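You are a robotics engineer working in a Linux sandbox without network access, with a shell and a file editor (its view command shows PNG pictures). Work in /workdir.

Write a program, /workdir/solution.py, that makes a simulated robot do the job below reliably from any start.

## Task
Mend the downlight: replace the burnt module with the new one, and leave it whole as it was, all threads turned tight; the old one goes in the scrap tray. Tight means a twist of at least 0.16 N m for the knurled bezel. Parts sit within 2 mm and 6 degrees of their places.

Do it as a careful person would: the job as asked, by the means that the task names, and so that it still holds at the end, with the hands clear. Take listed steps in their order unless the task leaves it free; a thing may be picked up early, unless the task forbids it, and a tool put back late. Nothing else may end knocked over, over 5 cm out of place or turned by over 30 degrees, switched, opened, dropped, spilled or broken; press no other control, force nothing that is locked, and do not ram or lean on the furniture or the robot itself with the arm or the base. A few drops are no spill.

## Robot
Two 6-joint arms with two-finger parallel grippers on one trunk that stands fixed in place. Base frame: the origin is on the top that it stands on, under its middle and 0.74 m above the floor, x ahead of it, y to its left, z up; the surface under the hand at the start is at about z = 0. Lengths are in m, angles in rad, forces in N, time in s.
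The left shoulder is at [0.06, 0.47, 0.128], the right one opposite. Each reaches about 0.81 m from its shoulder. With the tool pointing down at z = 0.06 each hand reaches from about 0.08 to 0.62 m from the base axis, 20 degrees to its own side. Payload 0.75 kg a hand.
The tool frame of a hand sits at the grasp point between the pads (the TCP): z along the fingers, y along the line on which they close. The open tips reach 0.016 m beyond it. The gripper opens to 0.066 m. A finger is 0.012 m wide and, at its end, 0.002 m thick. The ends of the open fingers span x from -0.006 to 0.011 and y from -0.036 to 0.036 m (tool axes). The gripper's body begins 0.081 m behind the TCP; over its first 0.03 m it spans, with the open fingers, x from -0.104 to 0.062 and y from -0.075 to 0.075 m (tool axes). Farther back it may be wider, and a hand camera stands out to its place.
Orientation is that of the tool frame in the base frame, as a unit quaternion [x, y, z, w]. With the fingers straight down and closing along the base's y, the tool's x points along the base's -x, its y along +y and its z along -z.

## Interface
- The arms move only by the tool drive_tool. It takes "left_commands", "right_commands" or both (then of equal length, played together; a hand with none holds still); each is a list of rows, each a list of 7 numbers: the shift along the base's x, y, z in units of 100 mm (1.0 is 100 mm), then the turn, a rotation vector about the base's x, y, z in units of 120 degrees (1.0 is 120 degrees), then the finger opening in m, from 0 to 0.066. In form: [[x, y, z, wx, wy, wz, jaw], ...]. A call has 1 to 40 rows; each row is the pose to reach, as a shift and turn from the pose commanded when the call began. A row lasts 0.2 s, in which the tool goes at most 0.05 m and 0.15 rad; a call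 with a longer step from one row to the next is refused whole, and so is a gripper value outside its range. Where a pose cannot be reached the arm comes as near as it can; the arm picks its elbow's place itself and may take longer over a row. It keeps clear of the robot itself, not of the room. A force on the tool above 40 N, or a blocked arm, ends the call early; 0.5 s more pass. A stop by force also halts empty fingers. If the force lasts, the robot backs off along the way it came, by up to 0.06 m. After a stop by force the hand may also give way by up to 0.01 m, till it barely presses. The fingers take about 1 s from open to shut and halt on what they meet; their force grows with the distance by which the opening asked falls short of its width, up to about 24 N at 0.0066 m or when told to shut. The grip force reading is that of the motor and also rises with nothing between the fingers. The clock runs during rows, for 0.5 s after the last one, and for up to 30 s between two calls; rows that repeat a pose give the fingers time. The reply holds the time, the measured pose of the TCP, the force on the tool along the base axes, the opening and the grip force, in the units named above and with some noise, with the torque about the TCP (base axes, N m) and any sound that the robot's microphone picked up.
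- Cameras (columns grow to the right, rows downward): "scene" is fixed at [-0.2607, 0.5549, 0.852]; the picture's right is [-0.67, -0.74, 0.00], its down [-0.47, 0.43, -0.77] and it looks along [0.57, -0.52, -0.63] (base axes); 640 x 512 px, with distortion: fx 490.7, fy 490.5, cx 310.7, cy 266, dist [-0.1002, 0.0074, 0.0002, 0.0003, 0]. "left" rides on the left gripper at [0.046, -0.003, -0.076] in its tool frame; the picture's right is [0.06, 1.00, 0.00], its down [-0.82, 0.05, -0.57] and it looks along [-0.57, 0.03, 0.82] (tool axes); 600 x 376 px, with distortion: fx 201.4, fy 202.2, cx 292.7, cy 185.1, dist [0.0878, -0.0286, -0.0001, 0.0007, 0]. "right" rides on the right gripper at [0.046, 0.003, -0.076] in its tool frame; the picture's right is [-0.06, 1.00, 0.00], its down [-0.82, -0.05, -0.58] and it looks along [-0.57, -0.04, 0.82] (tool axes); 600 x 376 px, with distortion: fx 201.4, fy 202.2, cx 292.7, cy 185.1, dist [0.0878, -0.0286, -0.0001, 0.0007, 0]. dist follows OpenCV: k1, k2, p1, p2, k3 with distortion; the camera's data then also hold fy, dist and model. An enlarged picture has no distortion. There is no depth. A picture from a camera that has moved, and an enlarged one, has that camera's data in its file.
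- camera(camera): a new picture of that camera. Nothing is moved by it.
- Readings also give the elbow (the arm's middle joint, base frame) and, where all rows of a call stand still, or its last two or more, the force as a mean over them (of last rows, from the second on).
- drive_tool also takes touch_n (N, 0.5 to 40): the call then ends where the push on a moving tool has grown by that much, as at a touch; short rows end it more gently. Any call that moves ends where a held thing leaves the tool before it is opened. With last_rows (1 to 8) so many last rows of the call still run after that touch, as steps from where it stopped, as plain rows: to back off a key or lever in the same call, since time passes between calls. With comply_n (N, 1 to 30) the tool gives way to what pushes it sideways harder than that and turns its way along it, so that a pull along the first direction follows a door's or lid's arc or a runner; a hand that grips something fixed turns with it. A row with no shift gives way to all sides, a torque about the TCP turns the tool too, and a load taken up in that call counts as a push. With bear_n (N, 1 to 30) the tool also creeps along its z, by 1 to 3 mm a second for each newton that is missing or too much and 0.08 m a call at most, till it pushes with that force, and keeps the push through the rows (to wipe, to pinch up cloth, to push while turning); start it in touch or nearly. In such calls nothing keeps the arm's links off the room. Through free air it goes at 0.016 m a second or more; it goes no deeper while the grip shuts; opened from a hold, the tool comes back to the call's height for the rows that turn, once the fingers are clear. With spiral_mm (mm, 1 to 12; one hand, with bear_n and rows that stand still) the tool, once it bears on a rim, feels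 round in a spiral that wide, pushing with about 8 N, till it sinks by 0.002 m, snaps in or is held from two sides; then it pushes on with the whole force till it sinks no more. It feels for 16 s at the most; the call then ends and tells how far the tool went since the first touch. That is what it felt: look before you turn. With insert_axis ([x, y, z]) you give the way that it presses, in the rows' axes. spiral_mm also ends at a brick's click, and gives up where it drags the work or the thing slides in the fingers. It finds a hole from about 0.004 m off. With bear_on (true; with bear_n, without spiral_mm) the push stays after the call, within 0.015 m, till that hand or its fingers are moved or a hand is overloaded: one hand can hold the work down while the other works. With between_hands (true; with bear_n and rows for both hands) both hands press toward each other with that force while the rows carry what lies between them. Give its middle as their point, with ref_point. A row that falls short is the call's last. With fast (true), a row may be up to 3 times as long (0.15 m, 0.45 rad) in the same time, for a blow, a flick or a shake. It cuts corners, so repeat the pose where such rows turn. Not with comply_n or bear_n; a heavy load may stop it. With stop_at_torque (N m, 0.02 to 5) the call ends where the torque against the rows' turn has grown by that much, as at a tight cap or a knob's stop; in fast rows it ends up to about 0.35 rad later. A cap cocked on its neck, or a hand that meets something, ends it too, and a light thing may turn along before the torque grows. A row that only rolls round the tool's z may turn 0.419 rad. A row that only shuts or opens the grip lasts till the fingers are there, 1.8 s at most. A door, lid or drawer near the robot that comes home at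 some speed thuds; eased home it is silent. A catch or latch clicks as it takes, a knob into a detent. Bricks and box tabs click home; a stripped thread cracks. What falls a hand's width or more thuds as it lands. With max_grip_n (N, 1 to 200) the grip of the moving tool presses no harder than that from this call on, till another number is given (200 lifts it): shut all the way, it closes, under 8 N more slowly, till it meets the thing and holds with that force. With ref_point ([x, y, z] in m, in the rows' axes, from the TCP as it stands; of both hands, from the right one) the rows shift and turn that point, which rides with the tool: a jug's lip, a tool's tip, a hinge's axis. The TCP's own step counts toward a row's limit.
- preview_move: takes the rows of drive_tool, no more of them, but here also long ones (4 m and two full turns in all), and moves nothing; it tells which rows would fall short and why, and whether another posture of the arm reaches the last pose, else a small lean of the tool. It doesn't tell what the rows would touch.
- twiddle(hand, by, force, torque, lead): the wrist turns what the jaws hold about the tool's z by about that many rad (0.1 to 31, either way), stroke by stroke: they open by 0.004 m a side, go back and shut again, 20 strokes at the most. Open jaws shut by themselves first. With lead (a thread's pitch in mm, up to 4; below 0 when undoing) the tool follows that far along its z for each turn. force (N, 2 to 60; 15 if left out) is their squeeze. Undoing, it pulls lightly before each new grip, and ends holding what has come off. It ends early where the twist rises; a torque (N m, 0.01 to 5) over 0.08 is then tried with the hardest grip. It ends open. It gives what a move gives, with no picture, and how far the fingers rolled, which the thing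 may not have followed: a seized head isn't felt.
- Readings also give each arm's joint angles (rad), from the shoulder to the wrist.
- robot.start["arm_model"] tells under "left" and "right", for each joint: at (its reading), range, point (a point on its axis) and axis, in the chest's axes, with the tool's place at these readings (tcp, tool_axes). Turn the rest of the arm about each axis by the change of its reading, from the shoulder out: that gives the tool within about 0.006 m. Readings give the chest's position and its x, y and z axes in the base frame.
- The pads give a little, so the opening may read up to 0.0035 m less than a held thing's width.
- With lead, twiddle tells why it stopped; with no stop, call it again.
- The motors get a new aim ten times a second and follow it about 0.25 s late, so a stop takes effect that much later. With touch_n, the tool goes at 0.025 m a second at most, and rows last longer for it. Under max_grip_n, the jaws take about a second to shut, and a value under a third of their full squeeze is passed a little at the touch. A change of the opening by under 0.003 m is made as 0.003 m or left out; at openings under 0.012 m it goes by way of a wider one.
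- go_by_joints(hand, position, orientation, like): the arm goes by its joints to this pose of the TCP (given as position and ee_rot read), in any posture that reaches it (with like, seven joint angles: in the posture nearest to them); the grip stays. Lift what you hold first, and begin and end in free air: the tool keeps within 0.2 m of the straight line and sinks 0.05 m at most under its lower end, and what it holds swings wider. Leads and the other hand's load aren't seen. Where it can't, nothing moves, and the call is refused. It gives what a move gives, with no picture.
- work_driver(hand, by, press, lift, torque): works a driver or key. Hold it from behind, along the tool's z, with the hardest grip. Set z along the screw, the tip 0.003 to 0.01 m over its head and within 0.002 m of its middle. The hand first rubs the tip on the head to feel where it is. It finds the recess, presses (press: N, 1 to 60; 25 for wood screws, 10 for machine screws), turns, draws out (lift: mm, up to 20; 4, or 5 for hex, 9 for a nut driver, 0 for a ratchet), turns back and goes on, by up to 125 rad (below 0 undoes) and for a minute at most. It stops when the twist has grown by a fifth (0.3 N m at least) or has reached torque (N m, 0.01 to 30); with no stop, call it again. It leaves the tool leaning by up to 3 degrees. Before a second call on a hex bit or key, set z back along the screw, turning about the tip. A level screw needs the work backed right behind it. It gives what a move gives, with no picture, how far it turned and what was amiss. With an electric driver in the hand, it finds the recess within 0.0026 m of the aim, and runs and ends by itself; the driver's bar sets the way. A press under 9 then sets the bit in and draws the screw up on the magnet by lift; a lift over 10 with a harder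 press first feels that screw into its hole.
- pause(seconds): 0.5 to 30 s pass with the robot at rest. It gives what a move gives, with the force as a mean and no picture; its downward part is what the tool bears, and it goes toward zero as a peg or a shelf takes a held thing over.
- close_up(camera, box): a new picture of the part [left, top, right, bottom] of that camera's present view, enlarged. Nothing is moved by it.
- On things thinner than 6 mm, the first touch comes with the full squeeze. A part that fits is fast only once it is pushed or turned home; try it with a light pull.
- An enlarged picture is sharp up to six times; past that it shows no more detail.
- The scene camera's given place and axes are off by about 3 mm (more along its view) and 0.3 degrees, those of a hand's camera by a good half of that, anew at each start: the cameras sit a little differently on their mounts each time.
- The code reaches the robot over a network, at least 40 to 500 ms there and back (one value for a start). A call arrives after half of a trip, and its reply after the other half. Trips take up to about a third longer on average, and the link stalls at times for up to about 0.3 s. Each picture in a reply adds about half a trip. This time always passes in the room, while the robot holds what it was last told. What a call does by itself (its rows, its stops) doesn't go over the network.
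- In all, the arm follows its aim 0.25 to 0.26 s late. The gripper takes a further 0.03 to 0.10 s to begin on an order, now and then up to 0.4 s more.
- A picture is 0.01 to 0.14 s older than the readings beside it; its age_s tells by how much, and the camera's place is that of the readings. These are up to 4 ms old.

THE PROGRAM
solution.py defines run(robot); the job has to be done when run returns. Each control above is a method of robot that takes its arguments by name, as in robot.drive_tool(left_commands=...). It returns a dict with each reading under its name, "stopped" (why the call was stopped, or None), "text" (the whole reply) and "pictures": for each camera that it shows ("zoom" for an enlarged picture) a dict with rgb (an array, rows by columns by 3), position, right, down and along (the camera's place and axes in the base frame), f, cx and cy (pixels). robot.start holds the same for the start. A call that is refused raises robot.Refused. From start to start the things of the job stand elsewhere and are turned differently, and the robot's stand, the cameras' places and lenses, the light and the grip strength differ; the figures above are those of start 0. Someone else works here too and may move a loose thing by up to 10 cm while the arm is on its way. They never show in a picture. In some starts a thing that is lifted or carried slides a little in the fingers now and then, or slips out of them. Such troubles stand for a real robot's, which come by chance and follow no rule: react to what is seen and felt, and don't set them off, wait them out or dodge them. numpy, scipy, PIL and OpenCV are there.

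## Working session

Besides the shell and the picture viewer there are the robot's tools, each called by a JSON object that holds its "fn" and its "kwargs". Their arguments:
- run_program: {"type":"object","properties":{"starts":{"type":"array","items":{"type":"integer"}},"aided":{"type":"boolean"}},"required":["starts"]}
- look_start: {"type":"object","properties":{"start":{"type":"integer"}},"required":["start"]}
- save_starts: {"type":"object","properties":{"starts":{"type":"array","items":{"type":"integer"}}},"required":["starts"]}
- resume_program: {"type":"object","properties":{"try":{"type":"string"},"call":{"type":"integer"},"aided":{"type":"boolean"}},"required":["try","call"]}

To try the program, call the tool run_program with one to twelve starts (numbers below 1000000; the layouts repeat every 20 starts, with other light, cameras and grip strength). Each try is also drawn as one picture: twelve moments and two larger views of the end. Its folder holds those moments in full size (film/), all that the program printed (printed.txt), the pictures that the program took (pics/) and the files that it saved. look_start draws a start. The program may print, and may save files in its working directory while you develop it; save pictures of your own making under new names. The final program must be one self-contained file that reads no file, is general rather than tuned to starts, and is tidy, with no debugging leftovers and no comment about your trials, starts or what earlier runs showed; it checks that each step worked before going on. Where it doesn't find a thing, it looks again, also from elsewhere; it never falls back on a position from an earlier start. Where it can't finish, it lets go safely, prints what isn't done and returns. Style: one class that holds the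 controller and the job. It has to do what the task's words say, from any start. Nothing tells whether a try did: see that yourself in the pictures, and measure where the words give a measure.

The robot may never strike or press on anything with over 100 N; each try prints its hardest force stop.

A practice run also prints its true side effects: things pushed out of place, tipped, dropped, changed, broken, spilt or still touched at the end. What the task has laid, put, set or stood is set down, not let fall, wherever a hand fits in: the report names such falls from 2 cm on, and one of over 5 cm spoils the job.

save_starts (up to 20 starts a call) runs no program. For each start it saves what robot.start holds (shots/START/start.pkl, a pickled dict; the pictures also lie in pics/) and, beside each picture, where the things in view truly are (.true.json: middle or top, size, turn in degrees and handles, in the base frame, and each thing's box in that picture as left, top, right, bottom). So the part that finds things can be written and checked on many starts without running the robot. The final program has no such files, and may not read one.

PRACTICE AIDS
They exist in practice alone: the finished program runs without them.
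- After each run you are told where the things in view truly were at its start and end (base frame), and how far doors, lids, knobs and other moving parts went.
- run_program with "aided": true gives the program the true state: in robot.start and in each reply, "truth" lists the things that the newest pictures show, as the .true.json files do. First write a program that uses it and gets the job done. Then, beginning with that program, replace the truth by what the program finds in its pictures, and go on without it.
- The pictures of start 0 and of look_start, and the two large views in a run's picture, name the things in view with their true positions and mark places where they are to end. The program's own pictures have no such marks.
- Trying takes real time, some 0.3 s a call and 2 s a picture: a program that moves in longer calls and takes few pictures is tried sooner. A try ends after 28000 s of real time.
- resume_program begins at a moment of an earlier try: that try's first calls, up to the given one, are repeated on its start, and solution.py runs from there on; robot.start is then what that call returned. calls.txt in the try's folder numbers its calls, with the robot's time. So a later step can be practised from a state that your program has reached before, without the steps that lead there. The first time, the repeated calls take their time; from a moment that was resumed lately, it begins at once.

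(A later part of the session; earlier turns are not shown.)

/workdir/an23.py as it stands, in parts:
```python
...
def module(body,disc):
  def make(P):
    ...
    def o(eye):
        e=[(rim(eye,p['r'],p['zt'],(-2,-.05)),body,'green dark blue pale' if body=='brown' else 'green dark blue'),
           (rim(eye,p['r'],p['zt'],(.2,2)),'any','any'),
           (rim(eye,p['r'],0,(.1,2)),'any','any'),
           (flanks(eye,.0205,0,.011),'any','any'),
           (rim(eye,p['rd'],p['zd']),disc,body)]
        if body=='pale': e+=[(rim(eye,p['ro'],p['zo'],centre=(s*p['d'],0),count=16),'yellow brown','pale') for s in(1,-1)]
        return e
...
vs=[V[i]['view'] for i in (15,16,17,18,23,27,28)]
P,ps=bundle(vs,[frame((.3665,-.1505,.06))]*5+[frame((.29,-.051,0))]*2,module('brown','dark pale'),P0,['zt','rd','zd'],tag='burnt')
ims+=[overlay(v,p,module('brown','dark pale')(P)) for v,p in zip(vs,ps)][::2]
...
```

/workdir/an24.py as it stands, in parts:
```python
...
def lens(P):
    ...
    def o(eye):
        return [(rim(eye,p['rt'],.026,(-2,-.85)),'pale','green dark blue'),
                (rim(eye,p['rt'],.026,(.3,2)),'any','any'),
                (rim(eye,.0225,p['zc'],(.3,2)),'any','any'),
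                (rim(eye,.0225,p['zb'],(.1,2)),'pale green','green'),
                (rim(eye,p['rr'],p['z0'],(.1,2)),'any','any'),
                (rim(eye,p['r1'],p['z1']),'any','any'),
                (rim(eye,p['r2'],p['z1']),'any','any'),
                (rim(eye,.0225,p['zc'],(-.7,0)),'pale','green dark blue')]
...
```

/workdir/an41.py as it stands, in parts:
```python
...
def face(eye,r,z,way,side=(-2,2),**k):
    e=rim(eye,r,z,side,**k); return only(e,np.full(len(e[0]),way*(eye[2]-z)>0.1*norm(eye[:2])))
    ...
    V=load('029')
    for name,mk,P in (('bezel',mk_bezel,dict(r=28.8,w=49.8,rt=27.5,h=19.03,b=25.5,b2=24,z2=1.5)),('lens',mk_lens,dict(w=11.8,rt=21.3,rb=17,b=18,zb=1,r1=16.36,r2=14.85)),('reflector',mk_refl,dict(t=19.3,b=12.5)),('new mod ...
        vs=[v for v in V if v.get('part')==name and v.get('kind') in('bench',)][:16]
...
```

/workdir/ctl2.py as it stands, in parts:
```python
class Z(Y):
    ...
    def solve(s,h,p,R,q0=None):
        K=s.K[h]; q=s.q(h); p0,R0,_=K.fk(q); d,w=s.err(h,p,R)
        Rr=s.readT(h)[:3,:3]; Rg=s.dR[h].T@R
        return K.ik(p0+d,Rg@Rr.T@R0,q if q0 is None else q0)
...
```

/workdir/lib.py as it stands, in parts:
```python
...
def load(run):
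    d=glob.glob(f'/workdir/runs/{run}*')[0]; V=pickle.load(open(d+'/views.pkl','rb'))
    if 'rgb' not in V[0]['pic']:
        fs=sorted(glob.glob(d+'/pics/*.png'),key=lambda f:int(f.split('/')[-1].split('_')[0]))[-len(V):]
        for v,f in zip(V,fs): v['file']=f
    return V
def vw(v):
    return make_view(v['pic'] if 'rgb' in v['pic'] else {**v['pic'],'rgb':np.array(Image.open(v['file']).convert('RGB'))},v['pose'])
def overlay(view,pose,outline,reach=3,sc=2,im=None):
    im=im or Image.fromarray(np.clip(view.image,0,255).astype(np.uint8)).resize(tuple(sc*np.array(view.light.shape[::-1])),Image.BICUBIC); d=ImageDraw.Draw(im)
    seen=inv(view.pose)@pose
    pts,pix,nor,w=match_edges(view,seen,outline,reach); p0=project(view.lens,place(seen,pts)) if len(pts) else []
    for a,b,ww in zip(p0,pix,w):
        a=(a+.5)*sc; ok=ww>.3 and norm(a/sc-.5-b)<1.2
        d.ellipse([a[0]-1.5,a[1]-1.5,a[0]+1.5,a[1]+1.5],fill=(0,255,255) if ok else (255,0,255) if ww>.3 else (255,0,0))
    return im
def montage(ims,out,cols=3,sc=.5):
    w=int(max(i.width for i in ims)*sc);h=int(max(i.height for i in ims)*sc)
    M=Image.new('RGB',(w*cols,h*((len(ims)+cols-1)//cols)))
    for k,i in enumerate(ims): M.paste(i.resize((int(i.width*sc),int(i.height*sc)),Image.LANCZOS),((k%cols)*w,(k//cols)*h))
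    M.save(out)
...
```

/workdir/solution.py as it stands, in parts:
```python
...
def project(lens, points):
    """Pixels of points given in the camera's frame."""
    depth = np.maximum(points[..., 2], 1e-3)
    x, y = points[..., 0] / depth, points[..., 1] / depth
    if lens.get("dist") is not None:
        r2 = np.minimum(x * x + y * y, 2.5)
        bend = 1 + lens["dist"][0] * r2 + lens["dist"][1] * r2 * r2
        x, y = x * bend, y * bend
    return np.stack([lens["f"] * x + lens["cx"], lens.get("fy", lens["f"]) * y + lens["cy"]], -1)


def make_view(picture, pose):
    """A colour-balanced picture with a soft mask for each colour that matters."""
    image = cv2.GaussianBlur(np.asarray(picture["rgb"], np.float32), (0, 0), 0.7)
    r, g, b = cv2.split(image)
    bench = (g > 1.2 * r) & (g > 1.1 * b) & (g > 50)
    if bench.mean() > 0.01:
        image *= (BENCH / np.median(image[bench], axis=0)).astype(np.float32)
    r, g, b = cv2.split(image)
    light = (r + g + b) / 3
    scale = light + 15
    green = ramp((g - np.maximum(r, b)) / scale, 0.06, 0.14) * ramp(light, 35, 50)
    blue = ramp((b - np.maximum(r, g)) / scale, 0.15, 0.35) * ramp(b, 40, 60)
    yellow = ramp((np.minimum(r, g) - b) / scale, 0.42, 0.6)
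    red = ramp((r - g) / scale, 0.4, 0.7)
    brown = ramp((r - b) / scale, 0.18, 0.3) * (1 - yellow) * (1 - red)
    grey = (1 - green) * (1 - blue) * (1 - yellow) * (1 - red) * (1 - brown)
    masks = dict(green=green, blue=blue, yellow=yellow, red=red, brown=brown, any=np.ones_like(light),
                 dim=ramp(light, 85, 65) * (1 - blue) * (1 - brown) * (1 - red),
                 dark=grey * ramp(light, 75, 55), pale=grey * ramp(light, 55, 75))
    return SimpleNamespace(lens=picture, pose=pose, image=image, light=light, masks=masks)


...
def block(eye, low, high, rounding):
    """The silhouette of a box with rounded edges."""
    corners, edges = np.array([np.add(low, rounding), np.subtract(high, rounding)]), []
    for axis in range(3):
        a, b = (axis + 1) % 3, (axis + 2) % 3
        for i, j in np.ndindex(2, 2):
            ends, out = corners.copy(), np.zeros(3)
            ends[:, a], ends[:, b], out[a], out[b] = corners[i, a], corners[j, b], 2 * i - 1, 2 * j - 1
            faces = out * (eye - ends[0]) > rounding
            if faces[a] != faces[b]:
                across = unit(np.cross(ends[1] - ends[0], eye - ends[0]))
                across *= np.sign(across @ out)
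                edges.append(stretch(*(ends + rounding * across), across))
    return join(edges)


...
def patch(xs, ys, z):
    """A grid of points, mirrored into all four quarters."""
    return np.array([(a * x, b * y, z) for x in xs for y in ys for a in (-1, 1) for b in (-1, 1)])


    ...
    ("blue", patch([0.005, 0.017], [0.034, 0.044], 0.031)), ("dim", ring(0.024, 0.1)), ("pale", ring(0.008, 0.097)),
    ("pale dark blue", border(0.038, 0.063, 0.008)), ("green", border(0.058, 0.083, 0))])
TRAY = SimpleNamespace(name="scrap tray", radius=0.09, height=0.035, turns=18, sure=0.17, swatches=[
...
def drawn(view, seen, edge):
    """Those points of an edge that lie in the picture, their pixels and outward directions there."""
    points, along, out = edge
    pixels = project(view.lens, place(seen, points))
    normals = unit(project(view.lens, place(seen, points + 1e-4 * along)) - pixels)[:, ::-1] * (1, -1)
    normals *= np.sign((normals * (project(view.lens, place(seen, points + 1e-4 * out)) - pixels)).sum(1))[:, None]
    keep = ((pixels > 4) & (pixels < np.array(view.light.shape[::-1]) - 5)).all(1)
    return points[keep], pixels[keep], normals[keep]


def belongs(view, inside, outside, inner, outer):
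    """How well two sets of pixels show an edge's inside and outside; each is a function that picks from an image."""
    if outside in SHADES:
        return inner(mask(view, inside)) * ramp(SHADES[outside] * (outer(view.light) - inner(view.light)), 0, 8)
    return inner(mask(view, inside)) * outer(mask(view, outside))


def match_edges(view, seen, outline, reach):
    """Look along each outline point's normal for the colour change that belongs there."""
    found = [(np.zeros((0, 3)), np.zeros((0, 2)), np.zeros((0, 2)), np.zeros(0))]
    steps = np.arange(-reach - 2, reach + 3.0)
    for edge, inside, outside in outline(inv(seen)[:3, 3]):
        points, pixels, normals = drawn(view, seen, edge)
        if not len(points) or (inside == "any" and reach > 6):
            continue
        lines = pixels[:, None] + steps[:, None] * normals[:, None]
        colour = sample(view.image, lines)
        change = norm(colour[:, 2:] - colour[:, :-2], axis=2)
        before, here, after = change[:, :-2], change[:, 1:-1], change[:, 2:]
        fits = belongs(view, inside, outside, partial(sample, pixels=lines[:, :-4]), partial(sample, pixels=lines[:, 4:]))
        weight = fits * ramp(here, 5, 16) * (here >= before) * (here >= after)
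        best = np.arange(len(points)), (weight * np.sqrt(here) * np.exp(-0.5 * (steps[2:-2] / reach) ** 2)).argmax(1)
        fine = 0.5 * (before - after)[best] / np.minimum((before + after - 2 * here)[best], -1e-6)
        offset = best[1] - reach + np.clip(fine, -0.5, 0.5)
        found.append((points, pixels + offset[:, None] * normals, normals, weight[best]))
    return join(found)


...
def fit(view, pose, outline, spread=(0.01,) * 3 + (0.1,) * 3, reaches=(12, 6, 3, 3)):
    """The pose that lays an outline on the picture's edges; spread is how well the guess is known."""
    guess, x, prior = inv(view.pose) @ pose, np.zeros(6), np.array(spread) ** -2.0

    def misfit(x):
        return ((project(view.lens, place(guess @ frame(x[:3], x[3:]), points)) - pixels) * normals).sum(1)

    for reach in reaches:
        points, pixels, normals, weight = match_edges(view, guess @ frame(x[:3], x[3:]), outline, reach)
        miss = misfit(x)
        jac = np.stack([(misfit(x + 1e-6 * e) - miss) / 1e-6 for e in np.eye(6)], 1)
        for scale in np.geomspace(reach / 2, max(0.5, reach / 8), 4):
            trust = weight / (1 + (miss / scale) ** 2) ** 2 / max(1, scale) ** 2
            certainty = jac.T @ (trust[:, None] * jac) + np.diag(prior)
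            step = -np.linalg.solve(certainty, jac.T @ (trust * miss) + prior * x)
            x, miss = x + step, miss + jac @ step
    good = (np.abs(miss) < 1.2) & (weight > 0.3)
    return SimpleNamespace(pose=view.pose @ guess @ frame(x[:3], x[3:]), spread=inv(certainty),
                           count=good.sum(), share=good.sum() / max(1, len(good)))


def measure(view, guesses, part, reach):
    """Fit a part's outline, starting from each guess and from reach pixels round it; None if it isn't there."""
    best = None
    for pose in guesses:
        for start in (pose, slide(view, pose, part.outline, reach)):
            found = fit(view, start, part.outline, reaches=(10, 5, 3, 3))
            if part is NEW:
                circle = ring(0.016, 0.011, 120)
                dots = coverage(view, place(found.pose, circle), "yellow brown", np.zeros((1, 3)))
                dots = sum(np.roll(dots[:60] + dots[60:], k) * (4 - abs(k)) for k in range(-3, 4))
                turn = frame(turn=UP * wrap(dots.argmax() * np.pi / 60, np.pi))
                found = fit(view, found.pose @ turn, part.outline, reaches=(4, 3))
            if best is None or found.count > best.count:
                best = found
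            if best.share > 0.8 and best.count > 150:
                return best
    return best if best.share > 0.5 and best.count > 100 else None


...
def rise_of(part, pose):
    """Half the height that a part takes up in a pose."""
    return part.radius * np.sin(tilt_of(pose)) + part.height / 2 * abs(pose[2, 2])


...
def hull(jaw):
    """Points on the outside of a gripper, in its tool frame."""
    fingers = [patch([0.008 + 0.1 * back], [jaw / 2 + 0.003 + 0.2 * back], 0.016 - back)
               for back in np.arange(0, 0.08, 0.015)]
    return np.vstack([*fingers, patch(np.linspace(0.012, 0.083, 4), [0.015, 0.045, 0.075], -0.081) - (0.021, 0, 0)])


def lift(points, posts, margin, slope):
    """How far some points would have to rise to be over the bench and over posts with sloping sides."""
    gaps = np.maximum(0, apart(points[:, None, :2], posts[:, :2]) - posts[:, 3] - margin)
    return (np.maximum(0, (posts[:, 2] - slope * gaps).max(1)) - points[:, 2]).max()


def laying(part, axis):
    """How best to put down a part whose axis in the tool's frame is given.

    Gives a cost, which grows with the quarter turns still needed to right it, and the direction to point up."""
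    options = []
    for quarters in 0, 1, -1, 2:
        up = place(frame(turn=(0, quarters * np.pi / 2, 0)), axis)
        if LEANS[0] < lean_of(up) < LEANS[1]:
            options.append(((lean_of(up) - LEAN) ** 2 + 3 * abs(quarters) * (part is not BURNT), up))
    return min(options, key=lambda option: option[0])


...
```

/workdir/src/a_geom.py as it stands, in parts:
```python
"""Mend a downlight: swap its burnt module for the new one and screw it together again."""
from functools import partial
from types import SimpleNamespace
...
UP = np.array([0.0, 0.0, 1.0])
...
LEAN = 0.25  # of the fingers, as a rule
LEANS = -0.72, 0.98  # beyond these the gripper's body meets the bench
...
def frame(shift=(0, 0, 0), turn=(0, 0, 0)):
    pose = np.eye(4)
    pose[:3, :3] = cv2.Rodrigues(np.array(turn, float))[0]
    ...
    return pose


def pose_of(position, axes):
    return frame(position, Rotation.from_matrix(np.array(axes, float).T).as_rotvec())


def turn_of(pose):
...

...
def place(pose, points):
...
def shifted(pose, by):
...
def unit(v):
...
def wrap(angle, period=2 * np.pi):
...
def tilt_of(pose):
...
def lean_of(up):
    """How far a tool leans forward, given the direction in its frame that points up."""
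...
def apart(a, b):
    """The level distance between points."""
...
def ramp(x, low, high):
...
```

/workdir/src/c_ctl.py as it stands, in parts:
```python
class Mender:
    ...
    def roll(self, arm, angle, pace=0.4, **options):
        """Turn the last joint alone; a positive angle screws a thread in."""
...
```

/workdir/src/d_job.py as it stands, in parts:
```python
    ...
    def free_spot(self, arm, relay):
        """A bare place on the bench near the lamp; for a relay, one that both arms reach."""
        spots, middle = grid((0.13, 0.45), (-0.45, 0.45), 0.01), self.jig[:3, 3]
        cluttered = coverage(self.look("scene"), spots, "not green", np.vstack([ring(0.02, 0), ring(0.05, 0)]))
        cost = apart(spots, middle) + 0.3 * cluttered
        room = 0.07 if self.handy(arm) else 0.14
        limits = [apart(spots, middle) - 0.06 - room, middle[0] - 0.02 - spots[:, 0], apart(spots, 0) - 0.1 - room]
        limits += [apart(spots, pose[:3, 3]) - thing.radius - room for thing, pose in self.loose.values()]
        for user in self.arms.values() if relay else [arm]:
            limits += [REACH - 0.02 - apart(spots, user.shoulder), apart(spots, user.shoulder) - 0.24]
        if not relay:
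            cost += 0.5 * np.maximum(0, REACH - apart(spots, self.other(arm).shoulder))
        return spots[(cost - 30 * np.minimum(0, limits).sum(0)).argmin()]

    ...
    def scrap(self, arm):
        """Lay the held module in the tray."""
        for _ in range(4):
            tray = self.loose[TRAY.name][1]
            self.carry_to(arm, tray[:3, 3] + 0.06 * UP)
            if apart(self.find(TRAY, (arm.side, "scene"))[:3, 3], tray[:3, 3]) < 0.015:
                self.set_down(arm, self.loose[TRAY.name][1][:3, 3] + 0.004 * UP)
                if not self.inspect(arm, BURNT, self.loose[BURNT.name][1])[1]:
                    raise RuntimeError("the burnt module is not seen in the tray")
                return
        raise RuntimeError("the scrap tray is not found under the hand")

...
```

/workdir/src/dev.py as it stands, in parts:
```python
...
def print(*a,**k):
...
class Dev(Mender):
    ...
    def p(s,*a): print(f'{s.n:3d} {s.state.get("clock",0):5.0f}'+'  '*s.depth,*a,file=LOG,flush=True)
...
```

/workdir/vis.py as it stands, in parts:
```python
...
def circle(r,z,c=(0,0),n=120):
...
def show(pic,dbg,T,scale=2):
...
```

```bash
cd /workdir; cat > src/b_vision.py <<'E'

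# ---------------------------------------------------------------- pictures

BENCH = np.array([92.0, 134.0, 108.0])  # pictures are balanced so that the bench has this colour


def camera_pose(picture):
    return pose_of(picture["position"], [picture["right"], picture["down"], picture["along"]])


def project(lens, points):
    """Pixels of points given in the camera's frame."""
    depth = np.maximum(points[..., 2], 1e-3)
    x, y = points[..., 0] / depth, points[..., 1] / depth
    if lens.get("dist") is not None:
        r2 = np.minimum(x * x + y * y, 2.5)
        bend = 1 + lens["dist"][0] * r2 + lens["dist"][1] * r2 * r2
        x, y = x * bend, y * bend
    return np.stack([lens["f"] * x + lens["cx"], lens.get("fy", lens["f"]) * y + lens["cy"]], -1)


def make_view(picture, pose):
    """A colour-balanced picture with a soft mask for each colour that matters."""
    image = cv2.GaussianBlur(np.asarray(picture["rgb"], np.float32), (0, 0), 0.7)
    r, g, b = cv2.split(image)
    bench = (g > 1.2 * r) & (g > 1.1 * b) & (g > 50)
    if bench.mean() > 0.01:
        image *= (BENCH / np.median(image[bench], axis=0)).astype(np.float32)
    r, g, b = cv2.split(image)
    light = (r + g + b) / 3
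    scale = light + 15
    green = ramp((g - np.maximum(r, b)) / scale, 0.06, 0.14) * ramp(light, 35, 50)
    blue = ramp((b - np.maximum(r, g)) / scale, 0.15, 0.35) * ramp(b, 40, 60)
    yellow = ramp((np.minimum(r, g) - b) / scale, 0.42, 0.6)
    red = ramp((r - g) / scale, 0.4, 0.7)
    brown = ramp((r - b) / scale, 0.18, 0.3) * (1 - yellow) * (1 - red)
    grey = (1 - green) * (1 - blue) * (1 - yellow) * (1 - red) * (1 - brown)
    masks = dict(green=green, blue=blue, yellow=yellow, red=red, brown=brown, any=np.ones_like(light),
                 dim=ramp(light, 85, 65) * (1 - blue) * (1 - brown) * (1 - red),
                 dark=grey * ramp(light, 75, 55), pale=grey * ramp(light, 55, 75))
    return SimpleNamespace(lens=picture, pose=pose, image=image, light=light, masks=masks)


def mask(view, colours):
    if colours.startswith("not "):
        return 1 - mask(view, colours[4:])
    if colours not in view.masks:
        view.masks[colours] = np.minimum(1, sum(view.masks[name] for name in colours.split()))
    return view.masks[colours]


def sample(image, pixels):
    flat = pixels.reshape(len(pixels), -1, 2).astype(np.float32)
    values = cv2.remap(image, flat[..., 0], flat[..., 1], cv2.INTER_LINEAR, borderMode=cv2.BORDER_CONSTANT)
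    return values.reshape(pixels.shape[:-1] + image.shape[2:])


# ---------------------------------------------------------------- outlines
# An edge is its points with their directions along it and outward. An outline is a list of
# (edge, colours inside, colours outside) in a thing's own frame, as seen from an eye in that frame.

SHADES = {"lighter": 1, "darker": -1}


def rim(radius, z, count=90, x=0):
    """A level circle."""
    angle = np.arange(count) * 2 * np.pi / count
    out = np.c_[np.cos(angle), np.sin(angle), 0 * angle]
    return out * radius + (x, 0, z), out[:, [1, 0, 2]] * (-1, 1, 0), out


def ring(radius, z, count=16):
    return rim(radius, z, count)[0]


def only(edge, keep):
    return tuple(part[keep] for part in edge)


def join(edges):
    return tuple(np.concatenate(part) for part in zip(*edges))


def mark(eye, edge, way, near=False):
    """A rim on a face that looks up (way 1) or down (way -1), if that is in view; with near, its nearer side."""
    sight = eye - edge[0]
    keep = way * sight[:, 2] > 0.1 * norm(sight, axis=1)
    return only(edge, keep & ((unit(sight[:, :2]) * edge[2][:, :2]).sum(1) > 0.15) if near else keep)


def turned(eye, *corners):
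    """The silhouette of a round body whose convex profile has these corners (radius, z), from its foot up."""
    corners, edges = np.array(corners), []
    faces = np.vstack([(0, -1), unit(np.diff(corners, axis=0))[:, ::-1] * (1, -1), (0, 1)])
    for corner, below, above in zip(corners, faces, faces[1:]):
        points, along, out = rim(*corner)
        normals = np.array([out * face[0] + UP * face[1] for face in (below, above)])
        shown = (normals * (eye - points)).sum(2) > 0
        edges.append(only((points, along, normals.sum(0)), shown[0] != shown[1]))
    (radius, low), (_, high) = corners[corners[:, 0] == corners[:, 0].max()]
    if norm(eye[:2]) > radius:
        for way in -1, 1:
            angle = np.arctan2(eye[1], eye[0]) + way * np.arccos(radius / norm(eye[:2]))
            out = np.array([np.cos(angle), np.sin(angle), 0])
            edges.append(stretch(out * radius + UP * low, out * radius + UP * high, out, 0.0014))
    return join(edges)


def stretch(start, end, out, step=0.002):
    points = np.linspace(start, end, int(norm(end - start) / step) + 1)[1:-1]
    return points, np.tile(unit(end - start), (len(points), 1)), np.tile(out, (len(points), 1))


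def block(eye, low, high, rounding):
    """The silhouette of a box with rounded edges."""
    corners, edges = np.array([np.add(low, rounding), np.subtract(high, rounding)]), []
    for axis in range(3):
        a, b = (axis + 1) % 3, (axis + 2) % 3
        for i, j in np.ndindex(2, 2):
            ends, out = corners.copy(), np.zeros(3)
            ends[:, a], ends[:, b], out[a], out[b] = corners[i, a], corners[j, b], 2 * i - 1, 2 * j - 1
            faces = out * (eye - ends[0]) > rounding
            if faces[a] != faces[b]:
                across = unit(np.cross(ends[1] - ends[0], eye - ends[0]))
                across *= np.sign(across @ out)
                edges.append(stretch(*(ends + rounding * across), across))
    return join(edges)


def past_cylinder(edge, eye, radius, low, high):
    """What an upright cylinder leaves in sight of an edge."""
    points, ray = edge[0], eye - edge[0] + 1e-12
    span = np.sort(np.c_[low - points[:, 2], high - points[:, 2]] / ray[:, 2:], 1).clip(0, 1)
    nearest = -(points[:, :2] * ray[:, :2]).sum(1) / (ray[:, :2] ** 2).sum(1)
    nearest = np.clip(nearest, span[:, 0], span[:, 1])
    return only(edge, (span[:, 1] <= span[:, 0]) | (apart(points + nearest[:, None] * ray, 0) > radius))


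def past_box(edge, eye, low, high):
    """What a box leaves in sight of an edge."""
    a, b = ((corner - edge[0]) / (eye - edge[0] + 1e-12) for corner in (low, high))
    return only(edge, np.maximum(np.minimum(a, b).max(1), 0) >= np.minimum(np.maximum(a, b).min(1), 1))


def lamp_outline(eye):
    """The jig's plate and its two blue blocks, with the closed lamp between them."""
    blocks = [np.array([(-0.0221, a, 0.0063), (0.0221, b, 0.03105)]) for a, b in ((0.027, 0.0502), (-0.0502, -0.027))]
    corners = np.array([(1, 1, 1), (-1, 1, 1), (-1, -1, 1), (1, -1, 1)]) * (0.045, 0.07, 0.0085)
    plate = join([stretch(a, b, unit((a + b) * (1, 1, 0))) for a, b in zip(corners, np.roll(corners, 1, 0))])
    for low, high in blocks:
        plate = past_box(plate, eye, low - 0.002, high + 0.002)
    jaws = join([block(eye, low, high, 0.00225) for low, high in blocks])
    bezel = turned(eye, (0.0287, 0.0485), (0.0287, 0.0987), (0.0273, 0.1))
    return [(past_cylinder(plate, eye, 0.031, 0, 0.105), "pale", "green"),
            (past_cylinder(only(jaws, jaws[0][:, 2] > 0.0115), eye, 0.031, 0, 0.105), "blue", "pale green"),
            (only(bezel, bezel[0][:, 2] > 0.049), "dim", "lighter")]


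def bezel_outline(eye):
    return [(turned(eye, (0.0287, 0), (0.0287, 0.0502), (0.0273, 0.0515)), "dim", "lighter"),
            (mark(eye, rim(0.019, 0.0515), 1), "any", "any"),
            (mark(eye, rim(0.0257, 0), -1), "any", "any")]


def lens_outline(eye):
    disc = turned(eye, (0.0225, 0.005), (0.0225, 0.01175), (0.0213, 0.013))
    boss = turned(eye, (0.0165, 0), (0.0183, 0.002), (0.0183, 0.005))
    creases = [mark(eye, rim(0.0225, 0.01175), 1, True), mark(eye, rim(0.0225, 0.005), -1, True),
               mark(eye, rim(0.0165, 0), -1, True), past_cylinder(boss, eye, 0.0225, 0.0049, 0.013)]
    return [(past_cylinder(disc, eye, 0.0175, 0, 0.005), "pale", "green dark blue red"), (join(creases), "any", "any"),
            (mark(eye, rim(0.01636, 0.013), 1), "any", "lighter"), (mark(eye, rim(0.01486, 0.013), 1), "any", "darker")]


def reflector_outline(eye):
    """It mirrors whatever is round it, so its edges have no colours of their own."""
    return [(join([turned(eye, (0.0225, 0), (0.0225, 0.018)),
                   mark(eye, rim(0.0225, 0.018), 1, True), mark(eye, rim(0.0196, 0.018), 1),
                   mark(eye, rim(0.0225, 0), -1, True), mark(eye, rim(0.0123, 0), -1)]), "any", "any")]


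def pair_outline(eye):
    """The lens on the reflector."""
    body = turned(eye, (0.0225, 0), (0.0225, 0.02475), (0.0213, 0.026))
    upper = body[0][:, 2] > 0.018
    return [(only(body, upper), "pale", "green dark blue red"),
            (join([only(body, ~upper), mark(eye, rim(0.0225, 0.02475), 1, True)]), "any", "any"),
            (mark(eye, rim(0.0225, 0.018), 1, True), "any", "darker"),
            (mark(eye, rim(0.01636, 0.026), 1), "any", "lighter"), (mark(eye, rim(0.01486, 0.026), 1), "any", "darker")]


def module_outline(eye, body, surround, emitter):
    disc = past_cylinder(turned(eye, (0.0205, 0), (0.0205, 0.011)), eye, 0.0115, 0.011, 0.015)
    dome = past_cylinder(turned(eye, (0.012, 0.011), (0.012, 0.0129), (0.01, 0.015)), eye, 0.0205, 0, 0.0111)
    creases = [mark(eye, rim(0.0205, 0.011), 1, True), mark(eye, rim(0.0205, 0), -1, True), only(dome, dome[0][:, 2] > 0.012)]
    return [(disc, body, surround), (join(creases), "any", "any"), (mark(eye, rim(0.0085, 0.015), 1), emitter, body)]


def burnt_outline(eye):
    return module_outline(eye, "brown", "not brown", "dark pale")


def new_outline(eye):
    dots = mark(eye, join([rim(0.00184, 0.0111, 16, x) for x in (-0.016, 0.016)]), 1)
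    return module_outline(eye, "pale", "green dark blue red", "yellow") + [(dots, "yellow brown", "pale")]


# ---------------------------------------------------------------- the things of the job
# Each has its own frame, with the origin at the middle of its foot.

def patch(xs, ys, z):
    """A grid of points, mirrored into all four quarters."""
    return np.array([(a * x, b * y, z) for x in xs for y in ys for a in (-1, 1) for b in (-1, 1)])


def border(x, y, z):
    return np.vstack([patch([x], np.linspace(0.1, 0.9, 3) * y, z), patch(np.linspace(0.1, 0.9, 3) * x, [y], z)])


# Swatches are the colours that a thing shows at points of its frame; sure is how well they have to fit.
LAMP = SimpleNamespace(name="lamp", sure=0.3, swatches=[
    [("blue", patch([0.005, 0.017], [0.034, 0.044], 0.031))], [("dim", ring(0.024, 0.1))], [("pale", ring(0.008, 0.097))],
    [("pale dark blue", border(0.038, 0.063, 0.008))], [("green", border(0.058, 0.083, 0))]])
TRAY = SimpleNamespace(name="scrap tray", sure=0.17, swatches=[
    [("red", border(0.055, 0.07, 0.034)), ("green", border(0.065, 0.08, 0.034))],
    [("not green", border(0.055, 0.07, 0.034))], [("not green", border(0.044, 0.059, 0))],
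    [("not red", border(0.07, 0.085, 0.034))]])

# hold and waist: heights of the finger pads on a part that stands upright and on one that doesn't;
# entry and seat: heights of its foot as it meets the lamp and at home.
Part = namedtuple("Part", "name radius height hold waist entry seat colours outline")
BURNT = Part("burnt module", 0.0205, 0.015, 0.009, 0.0055, 0.068, 0.06, "brown", burnt_outline)
NEW = Part("new module", 0.0205, 0.015, 0.009, 0.0055, 0.068, 0.06, "pale yellow", new_outline)
REFLECTOR = Part("reflector", 0.0225, 0.018, 0.011, 0.009, 0.0755, 0.071, "pale dark", reflector_outline)
LENS = Part("lens", 0.0225, 0.013, 0.011, 0.009, 0.089, 0.084, "pale", lens_outline)
PAIR = Part("reflector with its lens", 0.0225, 0.026, 0.011, 0.011, 0.0755, 0.071, "pale dark", pair_outline)
BEZEL = Part("bezel", 0.0287, 0.0515, 0.027, 0.026, 0.097, 0.053, "dim", bezel_outline)
PARTS = BURNT, NEW, REFLECTOR, LENS, PAIR, BEZEL
BASES = {NEW: None, PAIR: NEW, REFLECTOR: NEW, LENS: REFLECTOR, BEZEL: PAIR}  # what each part is to sit on


def middle_of(part, pose):
    return place(pose, UP * part.height / 2)


def rise_of(part, pose):
    """Half the height that a part takes up in a pose."""
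    return part.radius * np.sin(tilt_of(pose)) + part.height / 2 * abs(pose[2, 2])


def base_of(part, pose):
    """The point on which a part stands in a pose."""
    return middle_of(part, pose) - UP * rise_of(part, pose)


def stood(part, pose, point):
    return shifted(pose, point - base_of(part, pose))


def ways_to_lie(part, point):
    """Poses of a part at a point, with its axis pointing all round."""
    for tilt in np.linspace(0, np.pi, 13)[:3 if part is PAIR else 13]:
        for yaw in np.linspace(0, 2 * np.pi, max(1, round(20 * np.sin(tilt))), endpoint=False):
            yield stood(part, frame(turn=UP * yaw) @ frame(turn=(0, tilt, 0)), point)


# ---------------------------------------------------------------- searching

def grid(xs, ys, step):
    return np.array([(x, y, 0) for x in np.arange(*xs, step) for y in np.arange(*ys, step)])


def coverage(view, spots, *swatches):
    """For each spot, the share of the points round it at which all swatches (mask, points) hold together."""
    shares = []
    for some in np.array_split(spots, len(spots) // 30000 + 1):
        shown = [sample(colours, project(view.lens, place(inv(view.pose), some[:, None] + points)))
                 for colours, points in swatches]
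        shares.append(np.prod(shown, 0).mean(1))
    return np.concatenate(shares)


def search(view, thing):
    """The pose on the bench at which a thing's swatches fit a picture best, if they fit well."""
    best, pose, spots = thing.sure, None, grid((0.0, 0.7), (-0.6, 0.6), 0.004)
    for yaw in np.arange(18) * np.pi / 18:
        turn, left, score = frame(turn=UP * yaw), spots, np.ones(len(spots))
        for swatch in thing.swatches:
            if len(left):
                score = score * coverage(view, left, *((mask(view, a), place(turn, b)) for a, b in swatch))
                left, score = left[score > 0.05], score[score > 0.05]
        if len(left) and score.max() > best:
            top = (score > 0.9 * score.max()) & (apart(left, left[score.argmax()]) < 0.03)
            best, pose = score.max(), shifted(turn, left[top].mean(0))
    return pose


def leads(view, part, posts, near):
    """Places on the bench that show a blot of a part's colours apart from known posts, the likeliest first."""
    known = np.zeros_like(view.light)
    for x, y, top, radius in posts:
        corners = place(inv(view.pose), np.vstack([ring(radius + 0.004, z) for z in (0, top)]) + (x, y, 0))
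        if corners[:, 2].min() > 0.02:
            cv2.fillConvexPoly(known, cv2.convexHull(project(view.lens, corners).astype(np.int32)), 1)
    size, facing = np.hypot(part.radius, part.height / 2), frame(turn=turn_of(view.pose))
    spots = grid((-0.05, 0.65), (-0.65, 0.65), 0.005) + UP * part.hold
    blot = place(facing, np.vstack([ring(share * part.radius, 0, 8) for share in (0.3, 0.8)]))
    score = coverage(view, spots, (mask(view, part.colours) * (1 - known), blot))
    spots, score = np.vstack([spots[score > 0.1], UP]), np.r_[score[score > 0.1], 0]
    free, halo = np.maximum(mask(view, "green"), known), place(facing, ring(1.2 * size + 0.005, 0))
    score *= coverage(view, spots, (free, halo), (free, -halo)) ** 2
    score *= (score > 0.04) * np.exp(-apart(spots, near) / 0.3)
    while score.max() > 0:
        close = apart(spots, spots[score.argmax()])
        yield spots[(close < size) & (score > 0.8 * score.max())].mean(0) * (1, 1, 0)
        score[close < 2 * size] = 0


# ---------------------------------------------------------------- fitting

def drawn(view, seen, edge):
    """Those points of an edge that lie in the picture, their pixels and outward directions there."""
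    points, along, out = edge
    pixels, ahead, beside = project(view.lens, place(seen, [points, points + 1e-4 * along, points + 1e-4 * out]))
    normals = unit(ahead - pixels)[:, ::-1] * (1, -1)
    normals *= np.sign((normals * (beside - pixels)).sum(1))[:, None]
    return only((points, pixels, normals), ((pixels > 4) & (pixels < np.array(view.light.shape[::-1]) - 5)).all(1))


def belongs(view, inside, outside, inner, outer):
    """How well two sets of pixels show an edge's inside and outside; each is a function that picks from an image."""
    if outside in SHADES:
        return inner(mask(view, inside)) * ramp(SHADES[outside] * (outer(view.light) - inner(view.light)), 0, 8)
    return inner(mask(view, inside)) * outer(mask(view, outside))


def evidence(view, inside, outside, direction, border):
    """Where a picture shows edges of some colours whose outside lies in one of sixteen directions."""
    key = inside, outside, direction, border
    if key not in view.masks:
        x, y = 3 * np.cos(direction * np.pi / 8), 3 * np.sin(direction * np.pi / 8)
        inner, outer = (partial(cv2.warpAffine, M=np.array([[1, 0, k * x], [0, 1, k * y]]), dsize=view.light.shape[::-1],
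                                borderMode=cv2.BORDER_REPLICATE) for k in (1, -1))
        contrast = ramp(norm(inner(view.image) - outer(view.image), axis=2), 8, 30)
        view.masks[key] = np.pad(belongs(view, inside, outside, inner, outer) * contrast, border)
    return view.masks[key]


def slide(view, pose, outline, reach):
    """Shift a pose level, by up to reach pixels, to where its outline fits best; also gives how well it does."""
    seen, votes = inv(view.pose) @ pose, np.zeros((reach + 1, reach + 1), np.float32)
    for edge, inside, outside in outline(inv(seen)[:3, 3]):
        _, pixels, normals = drawn(view, seen, edge)
        directions = np.round(np.arctan2(normals[:, 1], normals[:, 0]) * 8 / np.pi).astype(int) % 16
        for (x, y), direction in zip(pixels.round().astype(int)[::2], directions[::2]):
            votes += evidence(view, inside, outside, direction, reach)[y:y + 2 * reach + 1:2, x:x + 2 * reach + 1:2] - 0.3
    row, column = np.unravel_index(votes.argmax(), votes.shape)
    seen[:2, 3] += (2 * np.array([column, row]) - reach) * seen[2, 3] / view.lens["f"]
    seen[:3, 3] *= np.clip((pose - view.pose)[2, 3] / (view.pose[2, :3] @ seen[:3, 3]), 0.8, 1.25)
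    return view.pose @ seen, votes.max()


def match_edges(view, seen, outline, reach):
    """Look along each outline point's normal for the colour change that belongs there."""
    found = [(np.zeros((0, 3)), np.zeros((0, 2)), np.zeros((0, 2)), np.zeros(0))]
    steps = np.arange(-reach - 2, reach + 3.0)
    for edge, inside, outside in outline(inv(seen)[:3, 3]):
        points, pixels, normals = drawn(view, seen, edge)
        if not len(points) or (inside == "any" and reach > 6):
            continue
        lines = pixels[:, None] + steps[:, None] * normals[:, None]
        colour = sample(view.image, lines)
        change = norm(colour[:, 2:] - colour[:, :-2], axis=2)
        before, here, after = change[:, :-2], change[:, 1:-1], change[:, 2:]
        fits = belongs(view, inside, outside, partial(sample, pixels=lines[:, :-4]), partial(sample, pixels=lines[:, 4:]))
        weight = fits * ramp(here, 5, 16) * (here >= before) * (here >= after)
        best = np.arange(len(points)), (weight * np.sqrt(here) * np.exp(-0.5 * (steps[2:-2] / reach) ** 2)).argmax(1)
        fine = 0.5 * (before - after)[best] / np.minimum((before + after - 2 * here)[best], -1e-6)
        offset = best[1] - reach + np.clip(fine, -0.5, 0.5)
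        found.append((points, pixels + offset[:, None] * normals, normals, weight[best]))
    return join(found)


def fit(view, pose, outline, spread=(0.01,) * 3 + (0.1,) * 3, reaches=(12, 6, 3, 3)):
    """The pose that lays an outline on the picture's edges; spread is how well the guess is known."""
    guess, x, prior = inv(view.pose) @ pose, np.zeros(6), np.array(spread) ** -2.0

    def misfit(x):
        return ((project(view.lens, place(guess @ frame(x[:3], x[3:]), points)) - pixels) * normals).sum(1)

    for reach in reaches:
        points, pixels, normals, weight = match_edges(view, guess @ frame(x[:3], x[3:]), outline, reach)
        miss = misfit(x)
        jac = np.stack([(misfit(x + 1e-6 * e) - miss) / 1e-6 for e in np.eye(6)], 1)
        for scale in np.geomspace(reach / 2, max(0.5, reach / 8), 4):
            trust = weight / (1 + (miss / scale) ** 2) ** 2 / max(1, scale) ** 2
            certainty = jac.T @ (trust[:, None] * jac) + np.diag(prior)
            step = -np.linalg.solve(certainty, jac.T @ (trust * miss) + prior * x)
            x, miss = x + step, miss + jac @ step
    good = (np.abs(miss) < 1.2) & (weight > 0.3)
    return SimpleNamespace(pose=view.pose @ guess @ frame(x[:3], x[3:]), spread=inv(certainty),
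                           share=good.sum() / max(120, len(good)), score=good.sum() - 0.6 * (~good).sum())


def fit_part(view, pose, part):
    """Fit a part's outline; the new module is also turned to its two dots."""
    found = fit(view, pose, part.outline, reaches=(10, 6, 5, 3, 3))
    if part is NEW:
        dots = coverage(view, place(found.pose, ring(0.016, 0.011, 120)), (mask(view, "yellow brown"), np.zeros((1, 3))))
        dots = sum(np.roll(dots[:60] + dots[60:], k) * (4 - abs(k)) for k in range(-3, 4))
        found = fit(view, found.pose @ frame(turn=UP * wrap(dots.argmax() * np.pi / 60, np.pi)), part.outline, reaches=(4, 3))
    found.part = part
    return found


def best_of(fits):
    """The best of some fits, if it is good enough to be believed."""
    best = max(fits, key=lambda found: found.score, default=None)
    return best if best and best.share > 0.5 else None


def measure(view, part, guesses, reach):
    """A part's pose near one of some guesses, or within reach pixels of them."""
    return best_of(fit_part(view, start, part) for pose in guesses
                   for start in (pose, slide(view, pose, part.outline, reach)[0]))


def recognise(view, parts, points, reach):
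    """Which of some parts stands within reach pixels of one of some points, and how it lies."""
    fits = []
    for part in parts:
        for point in points:
            tries = [slide(view, pose, part.outline, reach) for pose in ways_to_lie(part, point)]
            for pose, _ in [tries[0], tries[-1], *sorted(tries[1:-1], key=lambda tried: -tried[1])[:6]]:
                fits.append(fit_part(view, pose, part))
                fits.append(fit_part(view, fits[-1].pose @ frame(UP * 2 * part.waist, (np.pi, 0, 0)), part))
    return best_of(fits)


# ---------------------------------------------------------------- room

def hull(jaw):
    """Points on the outside of a gripper, in its tool frame."""
    fingers = [patch([0.008 + 0.1 * back], [jaw / 2 + 0.003 + 0.2 * back], 0.016 - back)
               for back in np.arange(0, 0.08, 0.015)]
    return np.vstack([*fingers, patch(np.linspace(0.012, 0.083, 4), [0.015, 0.045, 0.075], -0.081) - (0.021, 0, 0)])


def lift(points, posts, margin, slope):
    """How far some points would have to rise to be over the bench and over posts with sloping sides."""
    gaps = np.maximum(0, apart(points[:, None, :2], posts[:, :2]) - posts[:, 3] - margin)
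    return (np.maximum(0, (posts[:, 2] - slope * gaps).max(1)) - points[:, 2]).max()


def laying(part, axis):
    """How best to put down a part whose axis in the tool's frame is given.

    Gives a cost, which grows with the quarter turns still needed to right it, and the direction to point up."""
    options = []
    for quarters in 0, 1, -1, 2:
        up = place(frame(turn=(0, quarters * np.pi / 2, 0)), axis)
        if LEANS[0] < lean_of(up) < LEANS[1]:
            options.append(((lean_of(up) - LEAN) ** 2 + 3 * abs(quarters) * (part is not BURNT), up))
    return min(options, key=lambda option: option[0])
E
sed -i 's/^from functools import partial/from collections import namedtuple\nfrom functools import partial/' src/a_geom.py
cat > an42.py <<'E'
from lib import *
import time
V=load('029'); P={p.name:p for p in PARTS}
rng=np.random.default_rng(0)
for v in V:
    if v.get('kind') not in sys.argv[1].split(',') or (len(sys.argv)>2 and v['part']!=sys.argv[2]): continue
    part=P[v['part']]; view=vw(v); g=v['guess']; t=time.process_time()
    pt=base_of(part,g)*(1,1,v['kind'] in('held','lamp'))+np.r_[rng.normal(0,.004,2),0]
    f=recognise(view,[part],[pt],50); t=time.process_time()-t
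    if f is None: print(v['n'],part.name,v['kind'],'tilt %.0f'%np.degrees(tilt_of(g)),'NONE'); continue
    ang=np.degrees(np.arccos(np.clip(f.pose[:3,2]@g[:3,2],-1,1)))
    print(v['n'],part.name,v['kind'],'tilt %.0f'%np.degrees(tilt_of(g)),'share %.2f score %.0f'%(f.share,f.score),'err %.0f'%ang,'d',((middle_of(part,f.pose)-middle_of(part,g))*1e3).round(1),'z %.1f'%(base_of(part,f.pose)[2]*1e3),'t %.1f'%t,'<<<<' if ang>12 else '',flush=True)
E
export OMP_NUM_THREADS=1 OPENBLAS_NUM_THREADS=1; (python an42.py bench,scene,lean lens; python an42.py bench,scene,lean reflector) > mine/o1.txt & (python an42.py bench,scene,lean bezel; python an42.py bench,scene,lean "new module";  python an42.py bench,scene,lean "burnt module") > mine/o2.txt; wait; cat mine/o1.txt mine/o2.txt | sed 's/  */ /g' | awk '/<<<|NONE/ || $7<0.7 || ($3=="module" && $8<0.7)'; head -5 mine/o1.txt
```

```text
139 lens bench tilt 0 share 0.60 score 106 err 8 d [ 0.8 1.7 -7.2] z -10.0 t 2.1 
172 lens bench tilt 91 NONE
247 lens lean tilt 87 NONE
366 reflector bench tilt 91 NONE
368 reflector bench tilt 91 NONE
370 reflector bench tilt 91 share 0.54 score 62 err 0 d [-0.4 0.8 1.5] z -1.5 t 0.9 
372 reflector bench tilt 91 NONE
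373 reflector scene tilt 91 share 0.53 score 61 err 1 d [1.4 0.8 4.2] z 1.3 t 1.4 
376 reflector lean tilt 91 NONE
434 reflector bench tilt 89 NONE
436 reflector bench tilt 89 share 0.64 score 103 err 1 d [ 0.7 -0. 0.7] z -0.9 t 0.9 
440 reflector bench tilt 89 NONE
441 reflector scene tilt 89 share 0.58 score 80 err 4 d [ 8.2 -11.6 -6.4] z -8.1 t 1.1 
444 reflector lean tilt 89 NONE
948 bezel bench tilt 91 NONE
753 new module bench tilt 90 share 0.69 score 145 err 0 d [2.3 1.5 1.6] z -0.3 t 1.9 
822 new module bench tilt 89 share 0.68 score 71 err 1 d [ 0.4 -0.6 0.3] z -0.1 t 2.6 
137 lens bench tilt 0 share 0.97 score 294 err 1 d [-0.7 -0.4 -1.5] z -1.2 t 2.9 
139 lens bench tilt 0 share 0.60 score 106 err 8 d [ 0.8  1.7 -7.2] z -10.0 t 2.1 
141 lens bench tilt 0 share 0.89 score 251 err 0 d [-0.3 -0.  -1.2] z -0.9 t 2.5 
143 lens bench tilt 0 share 0.87 score 229 err 1 d [-1.1 -0.4 -1.1] z -0.9 t 2.2 
144 lens scene tilt 0 share 0.88 score 265 err 1 d [ 1.9 -1.1 -0.1] z 0.2 t 2.7 
```

```bash
cd /workdir; cat > an43.py <<'E'
from lib import *
V=load(sys.argv[1]); P={p.name:p for p in PARTS}; ims=[]
for v in V:
    if v['n'] in map(int,sys.argv[2].split(',')):
        part=P[v['part']]; view=vw(v); g=v['guess']
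        f=max((fit(view,shifted(g,(dx,dy,0)),part.outline,(.003,)*3+(.03,)*3,reaches=(6,6,4,3)) for dx in (0,-.003,.003) for dy in (0,-.003,.003)),key=lambda f:f.score)
        im=overlay(view,f.pose,part.outline); w,h=im.size; im=im.crop((w//2-300,h//2-300,w//2+300,h//2+300)); ImageDraw.Draw(im).text((3,3),f"{v['n']} {f.share:.2f} {f.score:.0f}",fill=(255,255,0)); ims.append(im); print(v['n'],f.share,f.score)
montage(ims,'mine/show.png',4,.62)
E
python an43.py 029 139,172,247,366,368,372,376,948
```

```text
139 0.7582781456953642 185.2
172 0.4942528735632184 66.4
247 0.21470588235294116 -87.19999999999999
366 0.8333333333333334 97.6
368 0.7698744769874477 151.0
372 0.725 74.4
376 0.592436974789916 82.80000000000001
948 0.9864864864864865 144.8
```

View /workdir/mine/show.png

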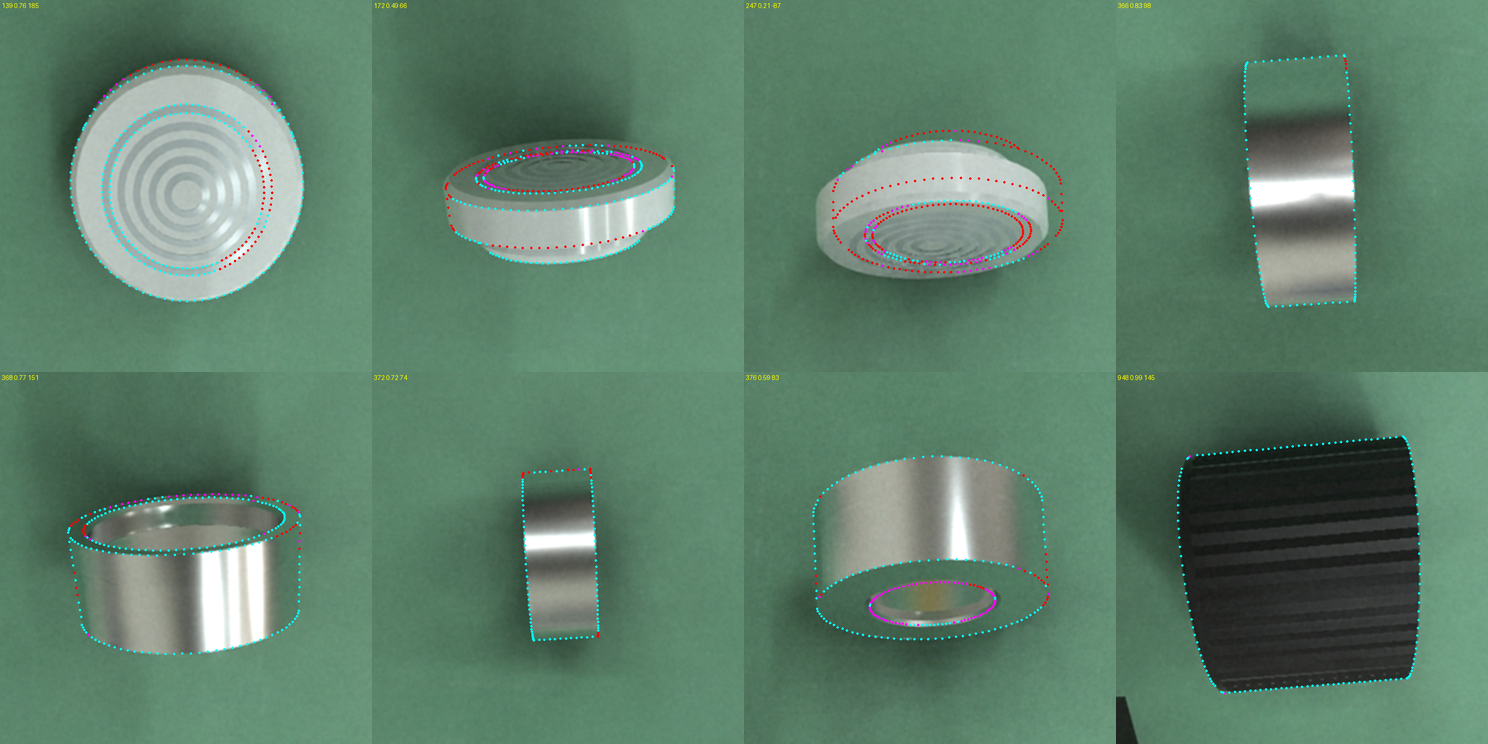

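```bash
cd /workdir; python - <<'E'
p='src/b_vision.py'; s=open(p).read()
s=s.replace('''def mask(view, colours):''','''def shrunk(view, factor):
    """A view with fewer pixels."""
    lens = view.lens
    return make_view(dict(rgb=cv2.resize(view.image, None, fx=factor, fy=factor, interpolation=cv2.INTER_AREA),
                          f=lens["f"] * factor, fy=lens.get("fy", lens["f"]) * factor, dist=lens.get("dist"),
                          cx=(lens["cx"] + 0.5) * factor - 0.5, cy=(lens["cy"] + 0.5) * factor - 0.5), view.pose)


def mask(view, colours):''')
s=s.replace("weight = fits * ramp(here, 5, 16) *","weight = np.maximum(fits, 0.25 * (reach < 6)) * ramp(here, 5, 16) *")
s=s.replace('''    good = (np.abs(miss) < 1.2) & (weight > 0.3)
    return SimpleNamespace(pose=view.pose @ guess @ frame(x[:3], x[3:]), spread=inv(certainty),
                           share=good.sum() / max(120, len(good)), score=good.sum() - 0.6 * (~good).sum())
''','''    good = ((np.abs(miss) < 1.2) * ramp(weight, 0, 0.5)).sum()
    return SimpleNamespace(pose=view.pose @ guess @ frame(x[:3], x[3:]), spread=inv(certainty),
                           share=good / max(120, len(miss)), score=good - 0.4 * len(miss))
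''')
a=s.index('def recognise('); b=s.index('# ---------------------------------------------------------------- room')
s=s[:a]+'''def recognise(view, parts, points, reach):
    """Which of some parts stands within reach of one of some points, and how it lies."""
    scale = view.lens["f"] / norm(points[0] - view.pose[:3, 3])
    factor, fits = min(1, 1400 / scale), []
    small = shrunk(view, factor)
    for part in parts:
        rough = []
        for point in points:
            tries = [slide(small, pose, part.outline, int(reach * scale * factor)) for pose in ways_to_lie(part, point)]
            for pose, _ in [tries[0], tries[-1], *sorted(tries[1:-1], key=lambda tried: -tried[1])[:10]]:
                rough.append(fit(small, pose, part.outline, (0.004,) * 3 + (0.1,) * 3, (5, 4, 3)))
        for found in sorted(rough, key=lambda found: -found.score)[:4]:
            fits += [fit_part(view, pose, part) for pose in (found.pose, flipped(part, found.pose))]
    return best_of(fits)


'''+s[b:]
s=s.replace('''def ways_to_lie(''','''def flipped(part, pose):
    return pose @ frame(UP * 2 * part.waist, (np.pi, 0, 0))


def ways_to_lie(''')
s=s.replace("reaches=(10, 6, 5, 3, 3))","reaches=(10, 5, 3, 3))")
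s=s.replace("rim(0.0123, 0)","rim(0.0128, 0)")
open(p,'w').write(s)
E
sed -i 's/\[pt\],50)/[pt],.02)/' an42.py
cat > t42.sh <<'E'
export OMP_NUM_THREADS=1 OPENBLAS_NUM_THREADS=1; (python an42.py $1 lens; python an42.py $1 reflector) > mine/o1.txt & (python an42.py $1 bezel; python an42.py $1 "new module";  python an42.py $1 "burnt module") > mine/o2.txt; wait; cat mine/o1.txt mine/o2.txt | sed 's/  */ /g; s/ module//' | awk '/<<<|NONE/ || $7<0.7'; head -2 mine/o1.txt
E
bash t42.sh bench,scene,lean
```

```text
170 lens bench tilt 91 NONE
176 lens bench tilt 91 NONE
366 reflector bench tilt 91 NONE
368 reflector bench tilt 91 share 0.54 score 33 err 1 d [-0.9 2.4 -3.8] z -6.8 t 0.5 
370 reflector bench tilt 91 share 0.68 score 68 err 0 d [-0.4 1. 1.7] z -1.3 t 0.6 
372 reflector bench tilt 91 NONE
373 reflector scene tilt 91 NONE
401 reflector bench tilt 179 share 0.67 score 62 err 1 d [ 1.1 -1.1 -0.1] z -1.1 t 0.5 
411 reflector lean tilt 179 share 0.65 score 57 err 1 d [ 1.7 -0.8 -0.4] z -1.6 t 0.4 
434 reflector bench tilt 89 NONE
438 reflector bench tilt 89 NONE
440 reflector bench tilt 89 NONE
441 reflector scene tilt 89 share 0.59 score 47 err 3 d [ 8.7 -12.5 -7.1] z -8.9 t 0.6 
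444 reflector lean tilt 89 share 0.68 score 66 err 3 d [ 0. -1.1 -1.1] z -2.9 t 0.5 
479 reflector scene tilt 2 share 0.69 score 69 err 4 d [ 6.6 -7.4 -6.2] z -9.2 t 0.9 
137 lens bench tilt 0 share 0.98 score 178 err 1 d [-0.7 -0.4 -1.4] z -1.2 t 0.7 
139 lens bench tilt 0 share 0.84 score 132 err 0 d [-0.3 -0.5 -1.4] z -1.1 t 0.7 
```

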